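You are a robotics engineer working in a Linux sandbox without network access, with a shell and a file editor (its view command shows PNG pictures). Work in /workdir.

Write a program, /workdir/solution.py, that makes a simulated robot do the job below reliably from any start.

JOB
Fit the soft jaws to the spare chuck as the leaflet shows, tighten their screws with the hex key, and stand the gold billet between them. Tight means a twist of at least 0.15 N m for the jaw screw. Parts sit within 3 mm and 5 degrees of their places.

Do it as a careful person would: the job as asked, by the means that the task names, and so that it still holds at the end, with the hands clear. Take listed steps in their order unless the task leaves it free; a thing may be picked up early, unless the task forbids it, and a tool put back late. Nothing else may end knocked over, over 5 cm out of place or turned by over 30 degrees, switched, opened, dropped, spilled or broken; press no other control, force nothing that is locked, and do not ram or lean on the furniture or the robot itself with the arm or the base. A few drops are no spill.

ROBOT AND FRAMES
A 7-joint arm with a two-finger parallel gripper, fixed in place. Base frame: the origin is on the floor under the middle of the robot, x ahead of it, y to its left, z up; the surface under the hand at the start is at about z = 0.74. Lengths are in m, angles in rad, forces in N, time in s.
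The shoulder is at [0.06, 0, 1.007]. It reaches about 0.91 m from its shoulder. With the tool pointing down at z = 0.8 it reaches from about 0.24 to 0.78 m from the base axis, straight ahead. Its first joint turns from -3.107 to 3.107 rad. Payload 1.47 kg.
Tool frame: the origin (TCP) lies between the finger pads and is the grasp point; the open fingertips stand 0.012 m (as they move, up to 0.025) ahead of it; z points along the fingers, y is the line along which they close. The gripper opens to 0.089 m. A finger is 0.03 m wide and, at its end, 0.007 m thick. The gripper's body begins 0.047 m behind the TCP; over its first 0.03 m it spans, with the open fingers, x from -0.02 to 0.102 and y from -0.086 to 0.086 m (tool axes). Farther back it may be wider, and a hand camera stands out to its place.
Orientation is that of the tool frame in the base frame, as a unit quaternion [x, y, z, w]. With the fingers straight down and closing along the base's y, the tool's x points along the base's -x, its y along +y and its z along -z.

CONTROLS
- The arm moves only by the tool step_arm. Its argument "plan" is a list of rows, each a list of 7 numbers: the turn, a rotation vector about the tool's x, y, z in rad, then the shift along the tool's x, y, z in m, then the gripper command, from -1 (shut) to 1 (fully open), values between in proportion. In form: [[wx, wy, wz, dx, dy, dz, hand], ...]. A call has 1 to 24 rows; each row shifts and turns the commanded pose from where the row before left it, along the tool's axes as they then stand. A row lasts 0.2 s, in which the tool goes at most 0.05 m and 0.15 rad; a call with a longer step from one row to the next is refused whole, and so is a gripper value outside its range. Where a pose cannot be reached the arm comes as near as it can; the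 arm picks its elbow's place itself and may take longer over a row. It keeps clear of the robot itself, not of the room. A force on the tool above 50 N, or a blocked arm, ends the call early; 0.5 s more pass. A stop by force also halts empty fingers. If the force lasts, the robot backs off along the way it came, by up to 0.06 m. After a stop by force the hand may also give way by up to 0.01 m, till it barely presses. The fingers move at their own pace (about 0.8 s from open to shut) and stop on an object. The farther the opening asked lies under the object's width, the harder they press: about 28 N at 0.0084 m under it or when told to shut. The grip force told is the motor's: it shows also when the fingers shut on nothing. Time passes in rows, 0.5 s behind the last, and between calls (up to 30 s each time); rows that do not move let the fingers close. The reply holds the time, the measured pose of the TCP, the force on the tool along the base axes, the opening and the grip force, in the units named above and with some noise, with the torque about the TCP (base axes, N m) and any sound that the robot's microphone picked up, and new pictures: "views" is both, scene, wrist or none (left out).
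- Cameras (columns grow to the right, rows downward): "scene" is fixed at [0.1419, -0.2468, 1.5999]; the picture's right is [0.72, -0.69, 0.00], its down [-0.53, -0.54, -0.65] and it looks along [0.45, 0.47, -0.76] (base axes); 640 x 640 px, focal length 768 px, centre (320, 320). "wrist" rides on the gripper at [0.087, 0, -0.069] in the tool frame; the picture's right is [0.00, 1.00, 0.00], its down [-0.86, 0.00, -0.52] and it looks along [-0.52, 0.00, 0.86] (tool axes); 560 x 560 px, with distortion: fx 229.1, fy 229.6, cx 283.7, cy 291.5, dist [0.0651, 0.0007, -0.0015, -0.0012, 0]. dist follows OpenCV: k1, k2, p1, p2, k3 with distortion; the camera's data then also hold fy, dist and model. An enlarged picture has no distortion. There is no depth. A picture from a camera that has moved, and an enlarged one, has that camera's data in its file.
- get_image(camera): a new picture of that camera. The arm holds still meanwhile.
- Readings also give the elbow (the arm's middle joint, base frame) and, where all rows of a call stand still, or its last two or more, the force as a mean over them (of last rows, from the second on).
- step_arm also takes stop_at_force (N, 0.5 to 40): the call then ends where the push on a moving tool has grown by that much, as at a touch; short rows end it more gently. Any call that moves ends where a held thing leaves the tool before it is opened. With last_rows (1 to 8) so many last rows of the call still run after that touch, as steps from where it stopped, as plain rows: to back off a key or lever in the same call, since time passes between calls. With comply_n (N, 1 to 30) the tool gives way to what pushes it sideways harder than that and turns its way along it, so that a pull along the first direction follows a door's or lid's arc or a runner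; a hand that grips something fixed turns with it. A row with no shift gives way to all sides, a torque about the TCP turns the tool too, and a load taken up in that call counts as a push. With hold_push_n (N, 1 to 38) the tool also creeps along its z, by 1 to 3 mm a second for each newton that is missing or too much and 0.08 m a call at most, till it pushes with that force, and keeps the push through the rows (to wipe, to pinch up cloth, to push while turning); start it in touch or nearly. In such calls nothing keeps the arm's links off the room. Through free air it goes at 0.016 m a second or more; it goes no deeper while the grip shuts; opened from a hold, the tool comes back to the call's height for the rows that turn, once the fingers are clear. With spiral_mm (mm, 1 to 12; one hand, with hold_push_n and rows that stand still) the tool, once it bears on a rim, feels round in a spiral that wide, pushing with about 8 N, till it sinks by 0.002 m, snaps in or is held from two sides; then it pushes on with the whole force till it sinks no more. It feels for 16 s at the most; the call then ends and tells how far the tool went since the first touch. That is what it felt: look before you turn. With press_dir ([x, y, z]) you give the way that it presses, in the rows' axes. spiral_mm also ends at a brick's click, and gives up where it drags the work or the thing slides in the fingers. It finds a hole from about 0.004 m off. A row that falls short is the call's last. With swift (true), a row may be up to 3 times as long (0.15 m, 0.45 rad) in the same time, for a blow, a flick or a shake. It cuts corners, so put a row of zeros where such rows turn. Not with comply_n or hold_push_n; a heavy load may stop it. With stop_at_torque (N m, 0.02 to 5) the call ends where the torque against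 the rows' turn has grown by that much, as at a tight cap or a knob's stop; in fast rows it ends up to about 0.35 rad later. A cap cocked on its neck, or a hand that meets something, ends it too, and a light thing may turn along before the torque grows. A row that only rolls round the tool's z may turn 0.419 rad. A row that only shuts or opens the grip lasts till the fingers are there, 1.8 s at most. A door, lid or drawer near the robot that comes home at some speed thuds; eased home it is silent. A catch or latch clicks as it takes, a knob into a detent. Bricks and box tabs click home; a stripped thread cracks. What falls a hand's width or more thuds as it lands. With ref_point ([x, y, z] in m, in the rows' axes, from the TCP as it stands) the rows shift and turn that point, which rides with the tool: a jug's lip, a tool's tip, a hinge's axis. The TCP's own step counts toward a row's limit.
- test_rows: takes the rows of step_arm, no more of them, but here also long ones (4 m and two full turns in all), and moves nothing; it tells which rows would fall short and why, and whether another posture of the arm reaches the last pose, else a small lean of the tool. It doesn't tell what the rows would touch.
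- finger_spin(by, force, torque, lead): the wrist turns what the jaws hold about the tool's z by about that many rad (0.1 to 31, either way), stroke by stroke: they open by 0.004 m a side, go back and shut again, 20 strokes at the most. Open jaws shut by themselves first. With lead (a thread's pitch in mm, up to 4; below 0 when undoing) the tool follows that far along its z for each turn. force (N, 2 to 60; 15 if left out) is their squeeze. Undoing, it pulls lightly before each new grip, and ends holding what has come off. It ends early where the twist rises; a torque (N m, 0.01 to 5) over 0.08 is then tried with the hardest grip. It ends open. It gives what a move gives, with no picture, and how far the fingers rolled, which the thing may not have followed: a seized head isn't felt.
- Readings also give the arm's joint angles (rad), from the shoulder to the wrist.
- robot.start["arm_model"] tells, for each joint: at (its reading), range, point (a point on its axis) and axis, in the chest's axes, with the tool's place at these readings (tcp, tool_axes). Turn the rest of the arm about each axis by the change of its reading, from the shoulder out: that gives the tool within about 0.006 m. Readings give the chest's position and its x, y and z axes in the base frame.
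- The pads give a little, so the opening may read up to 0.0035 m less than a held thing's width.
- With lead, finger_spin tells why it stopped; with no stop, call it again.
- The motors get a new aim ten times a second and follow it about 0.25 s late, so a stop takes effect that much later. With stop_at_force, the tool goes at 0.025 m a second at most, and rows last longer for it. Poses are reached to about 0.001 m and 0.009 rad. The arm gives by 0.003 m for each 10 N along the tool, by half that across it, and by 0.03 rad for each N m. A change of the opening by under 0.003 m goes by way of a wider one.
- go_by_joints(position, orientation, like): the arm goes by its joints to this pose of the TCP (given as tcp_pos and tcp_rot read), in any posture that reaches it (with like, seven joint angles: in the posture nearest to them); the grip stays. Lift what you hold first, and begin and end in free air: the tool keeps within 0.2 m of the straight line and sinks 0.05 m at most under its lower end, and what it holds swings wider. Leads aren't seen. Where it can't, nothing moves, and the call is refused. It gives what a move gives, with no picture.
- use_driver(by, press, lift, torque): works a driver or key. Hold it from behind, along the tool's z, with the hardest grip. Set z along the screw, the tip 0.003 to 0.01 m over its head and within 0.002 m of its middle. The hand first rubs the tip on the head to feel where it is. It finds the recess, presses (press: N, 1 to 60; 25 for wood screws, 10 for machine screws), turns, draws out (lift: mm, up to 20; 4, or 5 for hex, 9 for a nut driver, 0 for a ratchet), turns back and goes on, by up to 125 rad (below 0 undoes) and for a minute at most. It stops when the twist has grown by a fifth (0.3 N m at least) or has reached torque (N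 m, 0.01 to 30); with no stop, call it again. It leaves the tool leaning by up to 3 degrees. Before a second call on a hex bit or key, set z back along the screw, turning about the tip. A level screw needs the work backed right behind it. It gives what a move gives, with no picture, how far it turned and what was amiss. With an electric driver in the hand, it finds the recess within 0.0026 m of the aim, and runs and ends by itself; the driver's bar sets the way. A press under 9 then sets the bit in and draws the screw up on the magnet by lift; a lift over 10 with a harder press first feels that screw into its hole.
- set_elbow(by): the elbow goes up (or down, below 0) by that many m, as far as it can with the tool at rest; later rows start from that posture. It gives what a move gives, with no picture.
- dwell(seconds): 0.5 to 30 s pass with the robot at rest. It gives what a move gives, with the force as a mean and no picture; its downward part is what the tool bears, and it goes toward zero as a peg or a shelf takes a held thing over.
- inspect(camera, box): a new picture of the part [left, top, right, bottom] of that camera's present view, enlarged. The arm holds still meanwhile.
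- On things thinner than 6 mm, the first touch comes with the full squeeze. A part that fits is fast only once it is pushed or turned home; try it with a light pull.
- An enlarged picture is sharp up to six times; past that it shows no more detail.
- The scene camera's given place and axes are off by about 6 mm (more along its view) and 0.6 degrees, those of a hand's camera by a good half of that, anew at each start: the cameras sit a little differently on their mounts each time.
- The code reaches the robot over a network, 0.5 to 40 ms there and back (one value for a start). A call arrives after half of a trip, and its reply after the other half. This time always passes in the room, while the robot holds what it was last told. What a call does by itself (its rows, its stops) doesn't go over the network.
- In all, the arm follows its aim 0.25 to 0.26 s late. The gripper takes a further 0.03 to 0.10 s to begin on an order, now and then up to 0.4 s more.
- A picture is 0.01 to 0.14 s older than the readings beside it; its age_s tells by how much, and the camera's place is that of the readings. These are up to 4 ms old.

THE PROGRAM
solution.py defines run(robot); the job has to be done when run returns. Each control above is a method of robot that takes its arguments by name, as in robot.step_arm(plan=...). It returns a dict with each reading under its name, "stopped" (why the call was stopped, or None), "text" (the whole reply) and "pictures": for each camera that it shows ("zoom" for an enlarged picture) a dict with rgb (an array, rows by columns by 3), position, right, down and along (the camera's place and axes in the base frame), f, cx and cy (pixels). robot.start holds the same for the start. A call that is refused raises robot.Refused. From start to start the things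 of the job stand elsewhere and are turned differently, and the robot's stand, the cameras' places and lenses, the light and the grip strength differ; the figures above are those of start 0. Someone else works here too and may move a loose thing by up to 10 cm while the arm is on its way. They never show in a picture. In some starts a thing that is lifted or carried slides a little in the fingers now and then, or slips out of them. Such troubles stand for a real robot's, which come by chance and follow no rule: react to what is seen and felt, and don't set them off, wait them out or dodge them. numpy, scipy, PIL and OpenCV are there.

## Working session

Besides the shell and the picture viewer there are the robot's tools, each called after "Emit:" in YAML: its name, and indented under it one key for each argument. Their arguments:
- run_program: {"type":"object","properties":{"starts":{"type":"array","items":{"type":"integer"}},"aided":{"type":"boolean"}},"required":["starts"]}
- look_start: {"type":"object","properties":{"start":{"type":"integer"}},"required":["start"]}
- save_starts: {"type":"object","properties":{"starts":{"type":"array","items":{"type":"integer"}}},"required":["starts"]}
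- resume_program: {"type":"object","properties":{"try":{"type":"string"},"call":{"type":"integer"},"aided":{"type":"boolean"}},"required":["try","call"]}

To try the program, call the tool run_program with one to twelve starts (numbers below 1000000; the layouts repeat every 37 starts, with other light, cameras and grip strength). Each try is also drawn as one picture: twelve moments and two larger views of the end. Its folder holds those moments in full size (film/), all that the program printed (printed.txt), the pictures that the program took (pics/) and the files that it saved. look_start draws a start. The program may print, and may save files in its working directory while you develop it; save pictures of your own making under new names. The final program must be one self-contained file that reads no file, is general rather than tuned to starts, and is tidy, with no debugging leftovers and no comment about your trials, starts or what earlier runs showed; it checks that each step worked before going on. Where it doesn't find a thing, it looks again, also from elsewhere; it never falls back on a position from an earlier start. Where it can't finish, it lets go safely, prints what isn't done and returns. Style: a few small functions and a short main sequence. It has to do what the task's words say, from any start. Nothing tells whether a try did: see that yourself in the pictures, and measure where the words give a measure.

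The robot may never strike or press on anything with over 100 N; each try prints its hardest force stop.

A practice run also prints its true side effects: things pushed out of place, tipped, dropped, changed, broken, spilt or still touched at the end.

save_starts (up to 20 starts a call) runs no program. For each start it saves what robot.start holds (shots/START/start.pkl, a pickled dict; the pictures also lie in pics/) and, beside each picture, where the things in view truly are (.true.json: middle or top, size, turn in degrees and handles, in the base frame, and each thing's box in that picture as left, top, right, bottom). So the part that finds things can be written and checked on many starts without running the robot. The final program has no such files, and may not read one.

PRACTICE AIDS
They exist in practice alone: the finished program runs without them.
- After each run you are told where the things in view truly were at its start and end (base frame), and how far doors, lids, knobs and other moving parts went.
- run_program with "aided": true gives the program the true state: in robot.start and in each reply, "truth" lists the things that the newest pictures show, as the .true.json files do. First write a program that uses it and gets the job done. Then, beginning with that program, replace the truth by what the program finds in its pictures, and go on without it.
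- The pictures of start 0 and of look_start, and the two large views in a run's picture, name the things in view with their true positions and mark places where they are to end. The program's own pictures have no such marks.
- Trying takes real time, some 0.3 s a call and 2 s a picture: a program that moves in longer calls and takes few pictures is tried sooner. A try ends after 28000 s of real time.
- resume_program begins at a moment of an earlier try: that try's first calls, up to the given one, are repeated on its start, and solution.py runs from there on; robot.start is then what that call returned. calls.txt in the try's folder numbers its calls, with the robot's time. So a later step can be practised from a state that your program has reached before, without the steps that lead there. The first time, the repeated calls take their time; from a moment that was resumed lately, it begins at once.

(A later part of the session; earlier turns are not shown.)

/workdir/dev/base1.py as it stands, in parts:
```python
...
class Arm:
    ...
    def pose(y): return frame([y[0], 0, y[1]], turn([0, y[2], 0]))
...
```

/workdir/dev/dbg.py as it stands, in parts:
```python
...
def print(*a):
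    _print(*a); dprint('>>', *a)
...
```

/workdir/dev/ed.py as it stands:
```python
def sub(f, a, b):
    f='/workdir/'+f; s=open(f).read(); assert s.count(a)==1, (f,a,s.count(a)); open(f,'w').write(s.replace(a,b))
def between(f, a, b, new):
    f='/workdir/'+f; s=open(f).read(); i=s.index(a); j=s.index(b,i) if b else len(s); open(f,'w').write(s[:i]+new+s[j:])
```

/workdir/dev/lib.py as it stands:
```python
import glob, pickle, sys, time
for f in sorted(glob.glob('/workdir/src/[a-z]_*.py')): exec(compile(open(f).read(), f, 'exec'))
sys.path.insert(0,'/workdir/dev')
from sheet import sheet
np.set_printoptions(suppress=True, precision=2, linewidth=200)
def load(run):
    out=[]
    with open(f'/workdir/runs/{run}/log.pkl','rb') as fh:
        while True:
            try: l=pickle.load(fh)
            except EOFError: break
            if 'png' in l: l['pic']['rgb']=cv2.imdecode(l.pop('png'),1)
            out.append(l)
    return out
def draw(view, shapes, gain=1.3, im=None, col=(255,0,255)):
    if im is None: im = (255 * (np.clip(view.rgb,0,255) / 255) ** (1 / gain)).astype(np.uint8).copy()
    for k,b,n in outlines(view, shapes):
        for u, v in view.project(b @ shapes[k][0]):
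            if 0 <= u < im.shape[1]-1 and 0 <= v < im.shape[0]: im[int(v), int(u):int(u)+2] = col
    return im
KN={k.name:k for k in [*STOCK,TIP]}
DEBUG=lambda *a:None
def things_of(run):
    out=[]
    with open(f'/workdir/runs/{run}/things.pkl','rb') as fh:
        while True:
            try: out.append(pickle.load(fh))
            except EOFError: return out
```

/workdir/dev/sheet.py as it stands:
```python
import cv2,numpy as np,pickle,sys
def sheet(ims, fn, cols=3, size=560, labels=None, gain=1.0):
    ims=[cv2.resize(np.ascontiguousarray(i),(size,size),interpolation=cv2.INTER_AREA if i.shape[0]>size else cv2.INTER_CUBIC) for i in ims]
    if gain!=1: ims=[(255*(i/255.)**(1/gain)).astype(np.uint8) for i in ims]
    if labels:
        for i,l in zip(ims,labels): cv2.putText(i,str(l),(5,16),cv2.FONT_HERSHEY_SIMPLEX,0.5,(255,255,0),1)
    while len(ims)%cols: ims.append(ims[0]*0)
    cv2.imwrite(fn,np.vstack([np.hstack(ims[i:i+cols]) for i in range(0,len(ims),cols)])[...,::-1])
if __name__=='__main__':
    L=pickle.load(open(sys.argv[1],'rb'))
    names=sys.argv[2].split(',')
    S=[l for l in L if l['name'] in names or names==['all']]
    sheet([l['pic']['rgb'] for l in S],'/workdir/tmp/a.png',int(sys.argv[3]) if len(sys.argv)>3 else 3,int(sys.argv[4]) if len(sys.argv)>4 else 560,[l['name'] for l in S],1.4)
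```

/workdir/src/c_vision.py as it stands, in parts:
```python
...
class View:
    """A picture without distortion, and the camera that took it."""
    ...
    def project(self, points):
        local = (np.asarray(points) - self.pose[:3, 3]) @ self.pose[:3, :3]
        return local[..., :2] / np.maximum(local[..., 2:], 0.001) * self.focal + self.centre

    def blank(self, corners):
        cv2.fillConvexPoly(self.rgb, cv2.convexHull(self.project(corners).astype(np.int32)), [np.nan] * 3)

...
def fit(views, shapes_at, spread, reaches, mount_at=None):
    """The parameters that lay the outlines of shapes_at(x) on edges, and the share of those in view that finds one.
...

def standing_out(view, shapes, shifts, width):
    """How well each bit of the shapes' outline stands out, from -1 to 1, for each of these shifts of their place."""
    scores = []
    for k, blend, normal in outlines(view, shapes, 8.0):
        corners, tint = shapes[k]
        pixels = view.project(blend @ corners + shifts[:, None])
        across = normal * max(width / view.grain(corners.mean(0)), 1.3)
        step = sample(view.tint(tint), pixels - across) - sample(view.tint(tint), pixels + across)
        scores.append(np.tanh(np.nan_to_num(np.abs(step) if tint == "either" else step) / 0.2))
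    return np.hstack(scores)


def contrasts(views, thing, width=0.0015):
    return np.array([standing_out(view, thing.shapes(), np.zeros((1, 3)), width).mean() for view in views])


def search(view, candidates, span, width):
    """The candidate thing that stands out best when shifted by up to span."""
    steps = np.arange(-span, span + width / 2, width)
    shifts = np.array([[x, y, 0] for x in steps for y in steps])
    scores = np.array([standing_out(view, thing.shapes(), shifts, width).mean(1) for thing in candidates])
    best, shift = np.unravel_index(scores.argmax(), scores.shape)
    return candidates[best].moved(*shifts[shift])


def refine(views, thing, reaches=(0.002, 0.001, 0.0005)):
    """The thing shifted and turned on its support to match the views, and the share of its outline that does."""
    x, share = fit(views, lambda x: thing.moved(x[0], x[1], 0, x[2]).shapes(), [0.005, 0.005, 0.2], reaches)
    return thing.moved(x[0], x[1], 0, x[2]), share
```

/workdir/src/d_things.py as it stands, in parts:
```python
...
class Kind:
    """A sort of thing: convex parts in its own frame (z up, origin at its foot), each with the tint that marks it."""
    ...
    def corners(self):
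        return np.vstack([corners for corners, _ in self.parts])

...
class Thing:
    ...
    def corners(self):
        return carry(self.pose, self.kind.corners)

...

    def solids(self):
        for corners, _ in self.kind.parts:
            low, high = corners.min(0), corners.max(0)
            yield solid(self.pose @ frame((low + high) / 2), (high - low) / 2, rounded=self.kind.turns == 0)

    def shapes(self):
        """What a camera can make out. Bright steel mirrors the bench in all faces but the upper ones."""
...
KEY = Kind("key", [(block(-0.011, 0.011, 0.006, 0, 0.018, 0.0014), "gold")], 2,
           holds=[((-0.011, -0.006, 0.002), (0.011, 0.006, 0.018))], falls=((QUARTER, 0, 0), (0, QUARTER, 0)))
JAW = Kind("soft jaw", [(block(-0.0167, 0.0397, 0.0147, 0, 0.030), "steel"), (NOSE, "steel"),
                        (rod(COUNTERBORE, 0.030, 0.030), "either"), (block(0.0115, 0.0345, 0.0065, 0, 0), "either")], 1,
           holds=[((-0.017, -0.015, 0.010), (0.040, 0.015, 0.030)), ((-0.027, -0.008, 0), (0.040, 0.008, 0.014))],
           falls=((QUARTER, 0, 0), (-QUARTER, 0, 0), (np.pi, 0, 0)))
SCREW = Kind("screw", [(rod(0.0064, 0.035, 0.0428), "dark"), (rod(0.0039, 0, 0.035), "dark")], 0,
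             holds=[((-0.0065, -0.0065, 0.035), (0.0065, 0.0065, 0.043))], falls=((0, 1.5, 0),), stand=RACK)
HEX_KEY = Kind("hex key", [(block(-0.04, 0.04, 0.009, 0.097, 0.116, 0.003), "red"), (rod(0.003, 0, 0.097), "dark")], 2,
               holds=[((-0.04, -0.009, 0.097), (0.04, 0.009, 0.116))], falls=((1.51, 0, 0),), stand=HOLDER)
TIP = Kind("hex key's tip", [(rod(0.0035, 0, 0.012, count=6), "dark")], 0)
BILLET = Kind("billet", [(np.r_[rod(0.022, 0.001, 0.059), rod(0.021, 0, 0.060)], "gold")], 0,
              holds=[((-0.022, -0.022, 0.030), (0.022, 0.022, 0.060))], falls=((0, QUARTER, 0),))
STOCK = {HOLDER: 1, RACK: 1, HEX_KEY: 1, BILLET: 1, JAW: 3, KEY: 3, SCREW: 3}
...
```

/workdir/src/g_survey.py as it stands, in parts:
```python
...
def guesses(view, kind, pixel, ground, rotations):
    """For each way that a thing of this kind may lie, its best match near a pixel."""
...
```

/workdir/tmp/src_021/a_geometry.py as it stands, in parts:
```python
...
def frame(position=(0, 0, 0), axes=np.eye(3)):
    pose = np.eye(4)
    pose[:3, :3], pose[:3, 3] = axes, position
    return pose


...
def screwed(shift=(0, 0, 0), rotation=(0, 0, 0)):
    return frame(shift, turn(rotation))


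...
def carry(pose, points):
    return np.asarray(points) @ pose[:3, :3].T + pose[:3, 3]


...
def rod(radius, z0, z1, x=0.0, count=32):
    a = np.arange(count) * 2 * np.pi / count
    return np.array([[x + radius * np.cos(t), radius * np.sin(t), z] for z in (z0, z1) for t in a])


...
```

View /workdir/tmp/a.png

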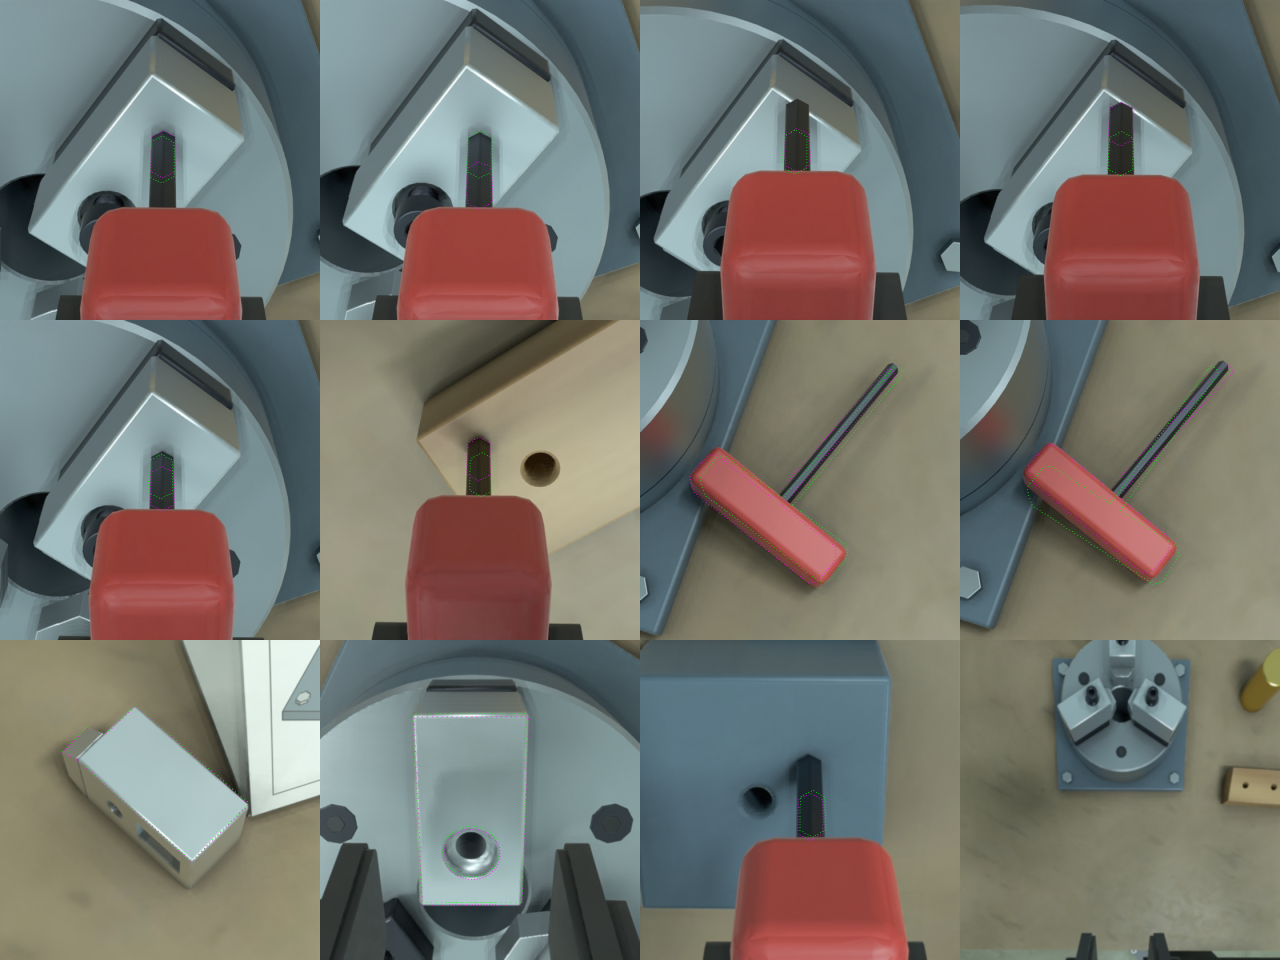

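```bash
cd /workdir && dev/lg 024_start0 0 1300 140 | grep -v "lowered\|see .* share 0.[6-9]\|see .* share 1" | sed 's/array//g; s/, dtype=float32//; s/screws \[.*//' | head -120 | cut -c1-135
```

```text
51 t93   grip gap 11.9/12 tilt 0 bend 0.8
53 t=95.8 the held thing left the tool  p [0.5551, 0.367, 0.8628] gap 0.0
>> the held thing left the tool; looking again
75 t134 examine key [0.55 0.36 0.75] up [-1.  0.  0.] -> (([0., 0., 1.]), ([1.  , 0.97]), 'err', ([ 0.3, -0.1,
93 t158   grip gap 12.1/12 tilt 0 bend 0.8
103 t=175.9 sank {'went': [-0.0012, -0.0004, 0.0002]} p [0.7023, 0.1697, 0.8476] gap 0.0121
103 t176   spiral [-0.5 -0.3  0.6] F [0.5, 0.6, -0.4]
122 t197   grip gap 12.0/12 tilt 0 bend 0.7
151 t237   grip gap 11.9/12 tilt 6 bend 1.1
174 t267   grip gap 12.0/12 tilt 0 bend 0.8
209 t304   grip gap 30.3/30 tilt 0 bend 1.0
211 t=307.6 the held thing left the tool  p [0.6814, 0.2166, 0.8773] gap 0.0
>> the held thing left the tool; looking again
234 t370 examine soft jaw [0.67 0.31 0.76] up [ 0.  0. -1.] -> (([ 0.,  0., -1.]), ([0.79, 0.57]), 'err', ([ 0
247 t387   grip gap 30.0/30 tilt 10 bend 0.9
262 t428 see soft jaw moved [-2.8 -1.9] 14.6 share 0.40 err [ -4.2   1.   -6.3 -14.9]
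>> the soft jaw is not where it should be; looking again
284 t492 examine soft jaw [0.67 0.3  0.76] up [ 0.  0. -1.] -> (([ 0.,  0., -1.]), ([0.62, 0.72]), 'err', ([ 1
288 t528 see soft jaw moved [-4.2 -1.7] 14.4 share 0.40 err [ -4.5   1.2  -6.3 -11.2]
>> the soft jaw is not where it should be; looking again
311 t592 examine soft jaw [0.67 0.3  0.76] up [ 0.  0. -1.] -> (([ 0., -1.,  0.]), ([0.77, 0.63]), 'err', ([ 4
315 t611 see soft jaw moved [-9.   2.2] 12.8 share 0.36 err [ -4.2  -0.9  -6.6 -12.3]
>> the soft jaw is not where it should be; looking again
337 t675 examine soft jaw [0.67 0.31 0.76] up [ 0.  0. -1.] -> (([ 0.,  0., -1.]), ([0.73, 0.74]), 'err', ([ 0
341 t708 see soft jaw moved [-3.5 -2.2] 12.1 share 0.49 err [ -4.2   1.1  -6.3 -10.9]
351 t719   grip gap 72.9/67 tilt 5 bend 1.2
>> the fingers did not close on the soft jaw; looking again
374 t777 examine soft jaw [0.67 0.3  0.76] up [ 0.  0. -1.] -> (([ 0., -1.,  0.]), ([0.78, 0.6 ]), 'err', ([ 3
378 t791 see soft jaw moved [-9.  3.] 13.0 share 0.48 err [ -4.6  -0.6  -6.6 -12.2]
388 t803   grip gap 0.0/67 tilt 0 bend 1.1
>> the fingers did not close on the soft jaw; looking again
411 t858 examine soft jaw [0.64 0.32 0.76] up [ 0.  0. -1.] -> (([ 0.,  0., -1.]), ([0.84, 0.99]), 'err', ([ 0
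431 t902   grip gap 66.9/67 tilt 5 bend 1.1
432 t=904.2 the held thing left the tool  p [0.6372, 0.3242, 0.8205] gap 0.0
>> the soft jaw did not come up; looking again
455 t959 examine soft jaw [0.64 0.33 0.76] up [ 0.  0. -1.] -> (([ 0.,  0., -1.]), ([0.82, 0.99]), 'err', ([-0
464 t996   grip gap 66.7/67 tilt 5 bend 1.1
499 t1038   grip gap 66.9/67 tilt 5 bend 1.0
528 t1071   grip gap 29.9/30 tilt 0 bend 0.9
558 t1107   grip gap 30.0/30 tilt 40 bend 0.7
589 t1136   grip gap 30.1/30 tilt 0 bend 0.9
591 t=1141.5 the held thing left the tool {'heard': 'thud'} p [0.6048, 0.2896, 0.8783] gap 0.0002
>> the held thing left the tool; looking again
614 t1196 examine soft jaw [0.52 0.37 0.75] up [0. 1. 0.] -> (([0., 1., 0.]), ([0.99, 0.88]), 'err', ([ 0.1, -
624 t1231   grip gap 67.3/67 tilt 5 bend 0.7
656 t1270   grip gap 29.8/30 tilt 0 bend 0.7
676 t1298   grip gap 12.9/13 tilt 0 bend 0.7
708 t1337   grip gap 12.9/13 tilt 0 bend 0.7
738 t1370   grip gap 13.2/13 tilt 0 bend 0.7
762 t1400   grip gap 17.3/18 tilt 0 bend 1.2
>> the hex key did not come up; looking again
764 t=1402.2 the held thing left the tool  p [0.712, -0.2276, 0.9036] gap 0.0
785 t1446 examine hex key [ 0.71 -0.23  0.8 ] up [0. 0. 1.] -> (([0., 0., 1.]), ([0.98, 0.97]), 'err', ([-1. ,
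796 t1464   grip gap 17.5/18 tilt 0 bend 1.2
801 t1475   tip [ -8.7   0.4 109.3] change [-9.4  1.2  0. ] pitch 5.1 err [ 5.  -1.6 -0.5  0.4] 
810 t1488   tip [  1.9   0.5 114.4] change [10.6  0.1  5.1] pitch -0.6 err [-0.1  0.3 -0.5 -0. ] 
837 t1518   grip gap 17.6/18 tilt 0 bend 1.2
843 t1528   tip [ -5.8  -0.1 114.6] change [-5.7  0.1  5.8] pitch 2.9 err [ 3.6 -0.5 -0.3  0.2] 
848 t1533     head [0.9 0.4 0.2] F [-0.8, -0.1, 1.5] M [-0.02, 0.01, -0.02] J3 -0.5
849 t1538     twist [  2.4   1.4 -11.7] F [-0.4, 1.2, 5.2] M [0.11, 0.03, -0.01] J3 -0.9
850 t1544     twist [  3.8  -2.7 -11.9] F [1.8, -1.6, 4.5] M [-0.22, -0.22, 0.02] J3 -1.2
856 t1558   tip [  1.7  -0.8 114.5] change [ 8.2 -1.4  0. ] pitch -1.5 err [ 1.2 -0.1 -0.5 -0.2] 
869 t1571     head [ 0.8 -0.4 -1.3] F [-0.5, -0.1, 0.1] M [-0.04, 0.03, 0.02] J3 -0.3
870 t1576     twist [-0.4  0.9 -1.8] F [-3.0, -0.4, 5.3] M [-0.04, 0.31, 0.02] J3 -0.6
871 t1581     twist [ 1.  -0.8 -2.4] F [-0.7, -0.7, 4.8] M [-0.14, 0.03, 0.01] J3 -1.0
877 t1595   tip [ -0.9  -0.4 119.6] change [-2.1  0.7  5. ] pitch -0.5 err [ 0.8  0.  -0.3  0.1] 
886 t1608   tip [ -0.8   0.3 123.4] change [0.1 0.7 3.7] pitch -0.5 err [ 0.1 -1.6 -0.3  0.4] 
916 t1638   grip gap 17.6/18 tilt 0 bend 1.2
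922 t1649   tip [ -7.2  -0.1 108.8] change [-8.  -0.1  0.2] pitch 4.0 err [ 2.3 -0.1 -0.4  0.2] 
938 t1662     head [ 0.3 -0.6 -1.3] F [1.4, 0.4, 0.8] M [-0.01, -0.03, 0.02] J3 -0.1
939 t1667     twist [-0.1 -0.2 -1.8] F [0.2, 1.1, 5.1] M [-0.03, 0.0, -0.02] J3 -0.4
940 t1672     twist [-0.4  0.1 -2.3] F [-0.5, 0.6, 3.7] M [-0.03, 0.03, -0.01] J3 -0.8
946 t1686   tip [ -1.5  -0.2 108.6] change [ 6.7  0.5 -0. ] pitch 0.4 err [ 0.4 -0.7 -0.4  0.2] 
957 t1697     head [ 0.9 -0.  -6.7] F [2.3, 0.9, -0.1] M [0.05, -0.19, -0.02] J3 0.1
958 t1702     twist [-0.6  0.3 -7.3] F [0.6, 1.5, 5.5] M [0.15, 0.0, 0.03] J3 -0.3
959 t1707     twist [ 0.8  0.5 -7.7] F [0.7, 2.3, 6.4] M [0.14, -0.04, 0.01] J3 -0.6
965 t1722   tip [ -7.6  -0.3 108.5] change [-6.1 -0.1 -0.1] pitch 3.7 err [ 3.1 -0.8 -0.3 -0.3] 
981 t1736     head [-0.8 -0.1 -3.2] F [-0.1, 0.3, -0.3] M [-0.01, 0.0, 0.0] J3 0.2
982 t1742     twist [-0.4  0.6 -3.7] F [-0.9, 0.3, 5.1] M [0.02, 0.12, -0.01] J3 -0.2
983 t1747     twist [-0.2 -0.2 -4.1] F [-1.2, -0.4, 5.8] M [0.01, 0.15, -0.02] J3 -0.5
989 t1761   tip [ -7.7  -0.3 108.3] change [ 0.8  0.3 -0.3] pitch 3.2 err [ 3.8 -1.4 -0.3  0.4] 
999 t1771     head [ 0.3  0.4 -3.7] F [0.0, -0.7, 0.3] M [0.0, 0.0, 0.02] J3 0.3
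1000 t1776     twist [ 1.9  0.3 -4.4] F [0.0, 0.1, 4.4] M [-0.06, 0.05, 0.02] J3 -0.1
1001 t1781     twist [  5.1  -3.6 -11.4] F [1.9, -2.8, 5.5] M [-0.42, -0.2, 0.03] J3 -0.4
1007 t1796   tip [ -8.2  -0.5 108. ] change [-0.1  0.1 -0.1] pitch 3.1 err [ 4.6 -1.9 -0.3 -0.4] 
1015 t1803     head [ 1.8 -0.6 -4.1] F [0.2, 0.2, 1.6] M [-0.01, 0.02, 0.01] J3 0.4
1016 t1809     twist [  2.7   1.4 -10.8] F [0.2, 0.9, 5.8] M [0.1, -0.01, 0.03] J3 0.0
1017 t1814     twist [  4.4  -2.8 -11.1] F [0.9, -1.9, 4.9] M [-0.2, -0.15, 0.04] J3 -0.4
1023 t1828   tip [ -8.3  -0.3 108.2] change [-0.   0.3  0.2] pitch 3.1 err [ 5.1 -1.3 -0.3  0.4] 
1029 t1835     head [ -1.6  -0.1 -11.4] F [-0.9, -0.1, -0.5] M [0.02, 0.06, 0.0] J3 0.5
1030 t1840     twist [  0.8   2.2 -11.6] F [0.4, 1.5, 4.9] M [0.16, -0.06, 0.04] J3 0.1
1031 t1846     twist [  2.   -1.7 -11.6] F [-0.3, -1.1, 6.4] M [-0.16, 0.1, 0.05] J3 -0.3
1037 t1860   tip [ -9.2  -0.3 107.8] change [-0.9  0.1 -0.4] pitch 3.6 err [ 5.  -2.  -0.3  0.4] 
1053 t1876     head [  0.1   1.  -10.9] F [-0.5, -0.1, -1.3] M [-0.01, 0.04, 0.01] J3 0.5
1054 t1881     twist [  2.2   3.8 -11.3] F [0.0, 1.2, 4.7] M [0.14, 0.05, -0.01] J3 0.1
1055 t1886     twist [  4.6  -1.  -11.4] F [1.3, -0.7, 4.5] M [-0.14, -0.18, 0.01] J3 -0.3
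1061 t1901   tip [ -0.5  -0.2 108.5] change [9.6 0.5 0.5] pitch -1.6 err [ 2.  -1.1 -0.6 -0.4] 
1077 t1914     head [-0.5  0.7 -5.1] F [0.0, -0.8, -1.2] M [-0.01, 0.01, -0.03] J3 0.5
1078 t1920     twist [-1.1  0.1 -6.7] F [-2.0, 0.3, 5.0] M [-0.04, 0.26, 0.04] J3 0.1
1079 t1925     twist [ 1.   0.7 -7.2] F [-0.3, 0.0, 6.2] M [0.06, 0.05, -0.03] J3 -0.2
1085 t1939   tip [ -8.2   0.3 108.4] change [-7.8  0.5 -0.1] pitch 2.6 err [ 5.1 -1.9 -0.4  0.1] 
1096 t1949     head [ 0.8 -0.  -6.2] F [-0.2, -0.2, -0.4] M [0.02, 0.02, 0.0] J3 0.5
1097 t1955     twist [  1.2  -1.2 -10.3] F [1.2, 0.6, -0.7] M [-0.09, -0.12, -0.01] J3 0.1
1098 t1960     twist [  3.9  -1.8 -11.8] F [-0.3, -1.5, 6.0] M [-0.18, 0.01, -0.01] J3 -0.3
1104 t1974   tip [ -0.4  -0.1 110.9] change [ 7.8 -0.4  2.5] pitch -1.5 err [ 1.5 -1.3 -0.5 -0.4] 
1114 t1984     head [ 0.9  0.  -7.3] F [0.0, 0.3, 0.7] M [-0.01, -0.05, 0.02] J3 0.5
1115 t1989     twist [ -0.9   0.1 -11.2] F [-2.4, 0.2, 4.5] M [0.04, 0.22, 0.01] J3 0.1
1116 t1994     twist [  0.5   0.2 -12. ] F [-0.1, 0.9, 4.2] M [0.04, 0.06, 0.01] J3 -0.3
>> a screw does not come tight; looking again
1124 t=2010.2 the held thing left the tool {'heard': 'thud, thud, thud, thud'} p [0.5371, 0.2076, 1.0573] gap 0.0
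>> the held thing left the tool; looking again
1125 t=2011.4  {'heard': 'thud'} p [0.5341, 0.2128, 1.0866] gap 0.0
>> the arm fell short; looking again
>> there is no clear way; looking again
>> there is no clear way; looking again
>> there is no clear way; looking again
>> there is no clear way; looking again
>> Not done: tighten a screw, tighten a screw, tighten a screw, put the hex key back, stand the billet between the jaws
```

```bash
cd /workdir/dev && python3 - <<'EOF'
from ed import *
f='src/c_vision.py'
sub(f,'def standing_out(view, shapes, shifts, width):','def standing_out(view, shapes, shifts, width, unseen=0.0):')
sub(f,'''np.tanh(np.nan_to_num(np.abs(step) if tint == "either" else step) / 0.2))''','''np.nan_to_num(np.tanh((np.abs(step) if tint == "either" else step) / 0.2), nan=unseen))''')
sub(f,'thing.shapes(), shifts, width).mean(1)','thing.shapes(), shifts, width, 0.4).mean(1)')
EOF
cat > ttip.py <<'EOF'
from lib import *
SH=Kind('shaft',[(rod(0.0035,0,0.097,count=6),'dark')],0); ims=[]; E=[]
for r in sys.argv[1:]:
    L=load(r)
    for what,i,k,p0,sunk,p1,M,P in things_of(r):
        if what=='relocate' and 'tip' in k:
            v=View(L[i]['pic'],M); T=[t for t in L[i]['truth'] if t['name'].startswith('red')]
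            if not T or T[0]['tilt']>12: continue
            T=T[0]; hc=carry(p0,[0,0,.1065]); 
            # start from the best guess, so that the search range is the same for all
            v.blank(carry(p0,HEX_KEY.parts[0][0]))
            f=search(v,[Thing(SH,p0)],0.014,0.001); f,share=refine([v],f)
            tip=f.pose[:3,3]; mid=tip+(hc-tip)/norm(hc-tip)*0.058
            e=(inv(P)[:3,:3]@(mid-T['centre'])*1000); E.append(e)
            if norm(e)>1.5 or share<0.3: print(r,L[i]['n'],e.round(1),f'share {share:.2f}'); ims.append(draw(View(L[i]['pic'],M),f.shapes()))
print(len(E),np.median(E,0),np.std(E,0)); sheet(ims[:8],'../tmp/a.png',4,320)
EOF
python3 ttip.py 024_start0 024_start11 024_start17
```

```text
024_start0 886 [-1.3  0.8  0.3] share 0.42
024_start0 922 [1.8 0.2 0.3] share 0.67
024_start0 989 [-1.3 -0.9  0.3] share 0.65
024_start0 1007 [-1.7 -1.3  0.4] share 0.67
024_start0 1061 [-2.1 -0.6  0.5] share 0.73
024_start0 1085 [-1.8 -1.1  0.3] share 0.65
024_start17 578 [-9.9  0.2 -0.3] share 0.29
30 [-0.44 -0.45  0.39] [1.91 0.49 0.22]
```

```bash
cd /workdir/dev && python3 - <<'EOF'
from ed import *
f='src/c_vision.py'
s=open('/workdir/'+f).read().rstrip('\n')+'''


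def evidence(views, thing, width=0.0007):
    """How much more of a thing's outline stands out in these views than not."""
    return sum((standing_out(view, thing.shapes(), np.zeros((1, 3)), width, 0.25) - 0.35).sum() for view in views)


def tumble(views, things):
    """The best match in any pose, bred from these rough ones by ever smaller chance changes."""
    chance, size = np.random.default_rng(0), np.ptp(things[0].kind.corners, axis=0).max()
    for scale in np.geomspace(1, 0.08, 12):
        spread = scale * np.array([0.008] * 3 + [np.clip(0.025 / size, 0.3, 0.6)] * 3)
        things = things + [thing.tipped(chance.normal(0, spread)) for thing in things for _ in range(200 // len(things))]
        things = sorted(things, key=lambda thing: -evidence(views, thing, max(0.003 * scale, 0.0007)))[:10]
    x, _ = fit(views, lambda x: things[0].tipped(x).shapes(), [0.003] * 3 + [0.1] * 3, (0.0015, 0.0007))
    return things[0].tipped(x)


'''
open('/workdir/'+f,'w').write(s)
f='src/d_things.py'
sub(f,'''    def solids(self):''','''    def tipped(self, change):
        """The thing shifted and turned about the middle of its main part."""
        pivot = carry(self.pose, self.kind.parts[0][0].mean(0))
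        return Thing(self.kind, screwed(pivot + change[:3], change[3:]) @ frame(-pivot) @ self.pose)

    def solids(self):''')
sub(f,'(rod(0.003, 0, 0.097), "dark")], 2,','(rod(0.0035, 0, 0.097, count=6), "dark")], 2,')
between(f,'TIP = Kind','BILLET = ','')
sub('dev/lib.py','[*STOCK,TIP]','STOCK')
EOF
cat > tex.py <<'EOF'
from lib import *
# tex.py run ... : redo the examinations of a run offline
NAMES = {KEY: 'brass drive key', JAW: 'soft jaw', SCREW: 'jaw screw', HEX_KEY: 'red-handled hex key', BILLET: 'anodized setting billet'}
MID = {KEY: [0, 0, .009], JAW: [.0063, 0, .015], SCREW: [0, 0, .0215], HEX_KEY: [0, 0, .058], BILLET: [0, 0, .03]}
ims=[]
for a in sys.argv[1:]:
    r,*ns=a.split(':'); L=load(r); groups={}
    for what,i,k,p0,sunk,p1,M,P in things_of(r):
        if what=='examine': groups.setdefault((k,p0.tobytes(),P.tobytes()),[]).append((i,p0,M))
    for (k,_,_),g in groups.items():
        n=L[g[0][0]]['n']
        if ns and str(n) not in ns[0].split(','): continue
        kind=KN[k]; views=[View(L[i]['pic'],M) for i,_,M in g[::-1]]; stray=Thing(kind,g[0][1]); t=time.time()
        ground=stray.corners()[:,2].min()
        opts=[gu for v in views for gu in guesses(v,kind,v.project(stray.shapes()[0][0].mean(0)),ground,[(0,0,0)]*(not kind.stand)+list(kind.falls))]
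        flat=max([refine(views,o,(0.003,0.0015,0.0007))[0] for o in opts],key=lambda t:evidence(views,t)); t1=time.time()
        free=tumble(views,opts+[flat])
        T=[t for i,_,_ in g for t in L[i]['truth'] if t['name']==NAMES[kind]]
        def err(th):
            if not T: return 'none'
            c=carry(th.pose,MID[kind]); tt=min(T,key=lambda t:norm(c-t['centre']))
            return f"{((c-tt['centre'])*1000).round()} tilt {np.degrees(np.arccos(th.pose[2,2])):.0f}/{tt['tilt']} ev {evidence(views,th):.0f} c{contrasts(views,th)}"
        print(r,n,k,'| flat',err(flat),'| free',err(free),f'{t1-t:.0f}+{time.time()-t1:.0f}s',flush=True)
        ims+=[draw(v,free.shapes()) for v in views]
sheet(ims[:16],'../tmp/a.png',4,320)
EOF
python3 tex.py 024_start0:234,311,411,614 024_start11:513,521 024_start1
```

```text
024_start0 234 soft jaw | flat [ 0.  3. -6.] tilt 180/167 ev 89 c[0.79 0.57] | free [ 0.  0. -1.] tilt 167/167 ev 180 c[0.81 0.8 ] 4+13s
024_start0 311 soft jaw | flat [ 4. -7. -7.] tilt 90/167 ev 58 c[0.77 0.63] | free [ 0.  0. -1.] tilt 167/167 ev 182 c[0.81 0.8 ] 4+13s
024_start0 411 soft jaw | flat [ 1.  0. -0.] tilt 180/180 ev 179 c[0.84 0.99] | free [0. 1. 0.] tilt 179/180 ev 186 c[0.81 0.99] 3+10s
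024_start0 614 soft jaw | flat [ 0. -0. -1.] tilt 90/90 ev 136 c[0.99 0.88] | free [-0. -1. -1.] tilt 90/90 ev 138 c[0.99 0.88] 4+11s
024_start11 513 hex key | flat [ 3. -2. -7.] tilt 87/87 ev -13 c[0.32 0.34] | free [-1. -2. -0.] tilt 87/87 ev 154 c[0.51 0.95] 1+10s
024_start11 521 hex key | flat [ 0. -4. -7.] tilt 87/87 ev -18 c[0.22 0.51] | free [-1. -2. -0.] tilt 87/87 ev 152 c[0.51 0.95] 1+13s
024_start1 181 soft jaw | flat [ 0.  0. -0.] tilt 90/90 ev 130 c[0.96 0.96] | free [ 0.  0. -1.] tilt 90/90 ev 131 c[0.96 0.96] 3+11s
```

View /workdir/tmp/a.png

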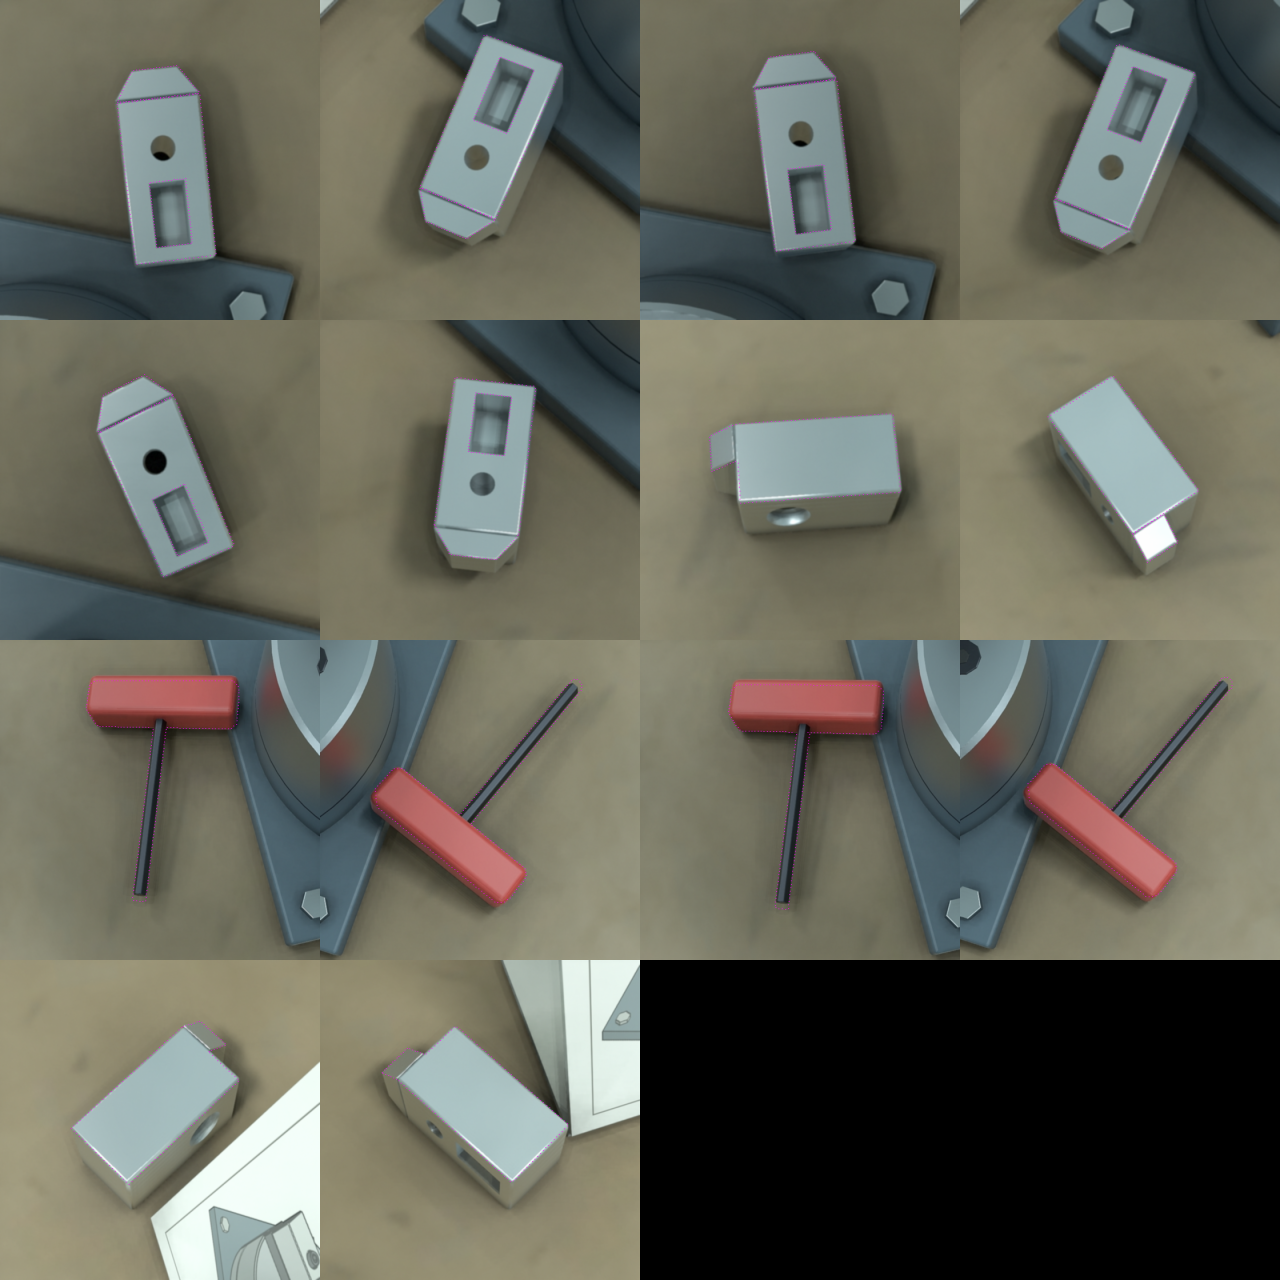

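```bash
cd /workdir && wc -l src/*.py dev/*.py && cat src/a_geometry.py src/b_arm.py
```

```text
    83 src/a_geometry.py
   175 src/b_arm.py
   168 src/c_vision.py
   135 src/d_things.py
    82 src/f_find.py
   184 src/g_survey.py
   154 src/h_plan.py
   145 src/i_handle.py
   129 src/j_job.py
    53 dev/ba0.py
    71 dev/base0.py
   144 dev/base1.py
     3 dev/c1.py
    62 dev/dbg.py
    25 dev/e1.py
    39 dev/e2.py
     4 dev/ed.py
     3 dev/exp.py
    42 dev/exp1.py
    28 dev/lib.py
    28 dev/meas.py
    45 dev/meas2.py
     6 dev/mk.py
    13 dev/sheet.py
    12 dev/show.py
    11 dev/t.py
    25 dev/tex.py
    14 dev/tfall.py
    28 dev/thold.py
    42 dev/tplan.py
    18 dev/tsurvey.py
    16 dev/ttip.py
   136 dev/vis0.py
  2123 total
"""Fit the soft jaws to the spare chuck, tighten their screws and stand the billet between them."""
from contextlib import suppress
from dataclasses import dataclass, replace
from functools import cached_property
from itertools import product

import cv2
import numpy as np
from numpy.linalg import inv, norm
from scipy.ndimage import gaussian_filter1d
from scipy.optimize import least_squares
from scipy.spatial import ConvexHull
from scipy.spatial.transform import Rotation


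class Retry(Exception):
    """A step went wrong in a way that a fresh look may put right."""


class Unfinished(Exception):
    """The job cannot go on."""


# ---------------------------------------------------------------- geometry

def turn(vector):
    return Rotation.from_rotvec(vector).as_matrix()


def frame(position=(0, 0, 0), axes=np.eye(3)):
    pose = np.eye(4)
    pose[:3, :3], pose[:3, 3] = axes, position
    return pose


def upright(x=0.0, y=0.0, z=0.0, yaw=0.0):
    return frame([x, y, z], turn([0, 0, yaw]))


def screwed(shift=(0, 0, 0), rotation=(0, 0, 0)):
    return frame(shift, turn(rotation))


def raised(pose, height):
    return frame([0, 0, height]) @ pose


def carry(pose, points):
    return np.asarray(points) @ pose[:3, :3].T + pose[:3, 3]


def heading(pose):
    return np.arctan2(pose[1, 0], pose[0, 0])


def apart(a, b):
    """Distance and angle between two poses."""
    return norm(a[:3, 3] - b[:3, 3]), Rotation.from_matrix(a[:3, :3].T @ b[:3, :3]).magnitude()


def pointing_down(yaw, tilt=0.0):
    """Tool axes with the camera towards yaw; a positive tilt lifts the camera."""
    return turn([0, 0, yaw]) @ np.diag([1.0, -1, -1]) @ turn([0, tilt, 0])


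def rod(radius, z0, z1, x=0.0, count=32):
    a = np.arange(count) * 2 * np.pi / count
    return np.array([[x + radius * np.cos(t), radius * np.sin(t), z] for z in (z0, z1) for t in a])


def block(x0, x1, half, z0, z1, bevel=0.0):
    return np.array([[x + sx * bevel * (k != 0), sy * (half - bevel * (k != 1)), z + sz * bevel * (k != 2)]
                     for x, sx in ((x0, 1), (x1, -1)) for sy in (-1, 1) for z, sz in ((z0, 1), (z1, -1))
                     for k in range(3)])


def lattice(low, high, spacing):
    """Points on the faces of a box."""
    lines = [np.linspace(a, b, int(np.ceil(abs(b - a) / spacing)) + 1) for a, b in zip(low, high)]
    points = np.stack(np.meshgrid(*lines), -1).reshape(-1, 3)
    return points[((points == low) | (points == high)).any(1)]


# ---------------------------------------------------------------- the arm

SHOULDER = np.array([0.06, 0.0, 1.007])
REACH = 0.645
TWIST = 2.8
OPEN = 0.089


def fingertip(gap):
    """How far the fingertips stand ahead of the TCP at this opening."""
    return np.sqrt(0.055 ** 2 - (gap / 2 - 0.0085) ** 2) - 0.030


def to_polar(poses):
    """Bearing, radius, height, twist and the two parts of the lean of tool poses, as seen from the shoulder."""
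    x, y, z = (poses[:, :3, 3] - SHOULDER * [1, 1, 0]).T
    bearing = np.arctan2(y, x)
    axes = turn(np.outer(-bearing, [0, 0, 1])) @ poses[:, :3, :3]
    hinge = np.cross([0, 0, -1], axes[:, :, 2])
    lean = hinge / np.sinc(np.arccos(np.clip(-axes[:, 2, 2], -0.99, 1)) / np.pi)[:, None]
    level = turn(-lean) @ axes
    return np.c_[bearing, np.hypot(x, y), z, np.arctan2(level[:, 1, 0], level[:, 0, 0]), lean[:, :2]]


def from_polar(row):
    bearing, radius, z, twist, *lean = row
    return upright(*SHOULDER[:2], 0, bearing) @ frame([radius, 0, z], turn([*lean, 0]) @ pointing_down(twist))


def wrists(poses):
    """Where the arm's wrist is at these tool poses."""
    along = poses[:, :3, 2]
    flange = poses[:, :3, 3] - 0.2468 * along
    across = flange - SHOULDER - along * ((flange - SHOULDER) * along).sum(1, keepdims=True)
    return flange - 0.076 * across / norm(across, axis=1, keepdims=True)


def bends(poses):
    """How far the wrist is bent at these tool poses. Near zero, small moves swing the joints widely."""
    wrist = wrists(poses) - SHOULDER
    span = norm(wrist, axis=1)
    slope = np.arcsin(wrist[:, 2] / span) - np.arccos(np.minimum((span ** 2 + 0.0347) / (0.7024 * span), 1)) - 0.2225
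    forearm = np.c_[wrist[:, :2] * (np.cos(slope) / norm(wrist[:, :2], axis=1))[:, None], np.sin(slope)]
    return np.arccos(np.clip((forearm * poses[:, :3, 2]).sum(1), -1, 1))


def reachable(poses):
    _, radius, _, twist, roll, _ = to_polar(poses).T
    return (norm(wrists(poses) - SHOULDER, axis=1) < REACH) & (np.abs(twist) < TWIST - np.abs(roll) / 2) & (radius > 0.27)


def bearing_of(point):
    return np.arctan2(point[1] - SHOULDER[1], point[0] - SHOULDER[0])


def fingers(gap, shut):
    """Points on each finger as the hand closes from gap to shut."""
    y, tip = gap / 2, fingertip(shut)
    finger = np.r_[lattice((-0.015, y, tip - 0.012), (0.015, y + 0.007, tip), 0.0076),
                   lattice((-0.015, y, tip - 0.030), (0.015, y + 0.013, tip - 0.020), 0.015),
                   lattice((-0.018, y + 0.008, tip - 0.050), (0.018, y + 0.025, tip - 0.038), 0.018)]
    return [finger, finger * [1, -1, 1]]


def hand_shape(gap, shut):
    """Points on the whole hand, and how far each is to stay from other things."""
    y, pair = gap / 2, np.vstack(fingers(gap, shut))
    body = np.r_[lattice((-0.02, -y - 0.042, -0.077), (0.02, y + 0.042, -0.047), 0.03),
                 lattice((0.065, -0.025, -0.105), (0.108, 0.025, -0.047), 0.025),
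                 lattice((-0.04, -0.065, -0.15), (0.04, 0.065, -0.08), 0.04),
                 lattice((-0.068, -0.03, -0.15), (-0.06, 0.03, -0.095), 0.03),
                 lattice((-0.045, -0.045, -0.29), (0.045, 0.045, -0.19), 0.05)]
    return np.r_[pair, body], np.r_[np.full(len(pair), 0.0019), np.full(len(body), 0.005)]


def line(start, end, step):
    """Poses along the straight way from start to end, one for each row."""
    distance, angle = apart(start, end)
    count = int(max(distance / step, angle / 0.1)) + 1
    rotation = Rotation.from_matrix(start[:3, :3].T @ end[:3, :3]).as_rotvec()
    return [frame(start[:3, 3] + s * (end - start)[:3, 3], start[:3, :3] @ turn(s * rotation))
            for s in np.arange(1, count + 1) / count]


def sweep(corners, pace=1.0):
    """Poses along a way round the shoulder through these polar corners, one for each row."""
    path = []
    for a, b in zip(corners, corners[1:]):
        d = b - a
        length = norm([d[0] * max(a[1], b[1]), d[1], d[2]])
        count = int(max(length / 0.04, (abs(d[0]) + norm(d[3:])) / 0.125) / pace) + 1
        path += [from_polar(a + d * s / count) for s in range(1, count + 1)]


class Arm:
    """Keeps track of the measured pose, the commanded one from which the rows count, and the load in tool terms."""

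    def __init__(self, robot):
        self.robot, self.hand, self.mount, self.load = robot, 1.0, np.eye(4), None
        self.note(robot.start)
        self.aim = self.pose
        self.lens = robot.start["pictures"]["wrist"]
        self.camera = inv(self.pose) @ View(self.lens).pose

    def note(self, reply):
        self.reply, self.gap, self.joints = reply, reply["finger_gap"], reply["joint angles"]
        self.pose = frame(reply["tcp_pos"], Rotation.from_quat(reply["tcp_rot"]).as_matrix())
        if self.hand > -1 or self.gap < 0.003:
            self.load = None

    def act(self, control, **arguments):
        """Call a control that leaves the tool at a place of its own choosing."""
        self.note(getattr(self.robot, control)(**arguments))
        self.aim = self.pose

    def polar(self):
        """The commanded pose in polar terms, with the twist on the side that the last joint is on."""
        row = to_polar(self.aim[None])[0]
        row[3] += 2 * np.pi * np.round((-self.joints[6] - row[3]) / (2 * np.pi))
        return row

    def follow(self, path, **limits):
        """Go through these poses; False if the arm was stopped or fell short."""
        for first in range(0, len(path), 24):
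            rows = []
            for pose in path[first:first + 24]:
                step, self.aim = inv(self.aim) @ pose, pose
                rows.append([*Rotation.from_matrix(step[:3, :3]).as_rotvec().tolist(), *step[:3, 3].tolist(), self.hand])
            self.note(self.robot.step_arm(plan=rows, **limits))
            distance, angle = apart(self.pose, self.aim)
            if self.reply["stopped"] or distance > 0.008 or angle > 0.04:
                self.aim = self.pose
                return False
        return True

    def move(self, pose, step=0.03, **limits):
        return self.follow(line(self.aim, pose, step), **limits)

    def settle(self, pose, within=0.0004):
        """Go to a pose and take out what the joints miss it by."""
        self.move(pose)
        for _ in range(12):
            miss = (pose - self.pose)[:3, 3]
            twist = Rotation.from_matrix(self.pose[:3, :3].T @ pose[:3, :3]).as_rotvec()
            if norm(miss * [1, 1, 0.5]) < within and norm(twist) < 0.01:
                break
            self.move(frame(0.7 * miss) @ self.aim @ screwed(rotation=0.5 * twist))

    def grip(self, gap):
        self.hand = float(np.clip(2 * gap / OPEN - 1, -1, 1))
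        self.note(self.robot.step_arm(plan=[[0, 0, 0, 0, 0, 0, self.hand]]))

    def photograph(self, box):
        self.note(self.robot.dwell(seconds=0.5))
        return View(self.robot.inspect(camera="wrist", box=box)["pictures"]["zoom"], self.mount)

    def look_at(self, points, margin):
        """An enlarged picture of these points and of a margin round them, blank where the fingers or the load are."""
        local = carry(inv(self.pose @ self.camera), points)
        pixels = local[:, :2] / local[:, 2:] * self.lens["f"] + [self.lens["cx"], self.lens["cy"]]
        edge = len(self.lens["rgb"]) - 1
        half = np.clip(np.ptp(pixels, axis=0).max() / 2 + margin * self.lens["f"] / local[:, 2].mean(), 46, edge / 2)
        middle = np.clip((pixels.min(0) + pixels.max(0)) / 2, half, edge - half)
        view = self.photograph([int(v) for v in (*(middle - half), *(middle + half))])
        cargo = [carry(self.load.pose, self.load.kind.parts[0][0])] if self.load else []
        for corners in fingers(self.gap, self.gap) + cargo:
            view.blank(carry(self.pose, corners))
        return view

    def viewpoint(self, point, axes, distance):
        """The tool pose from which the camera has this point ahead of the fingers, at this distance."""
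        return frame(point - axes @ (self.camera[:3, 3] + distance * np.array([-0.22, 0, 0.975])), axes)
```

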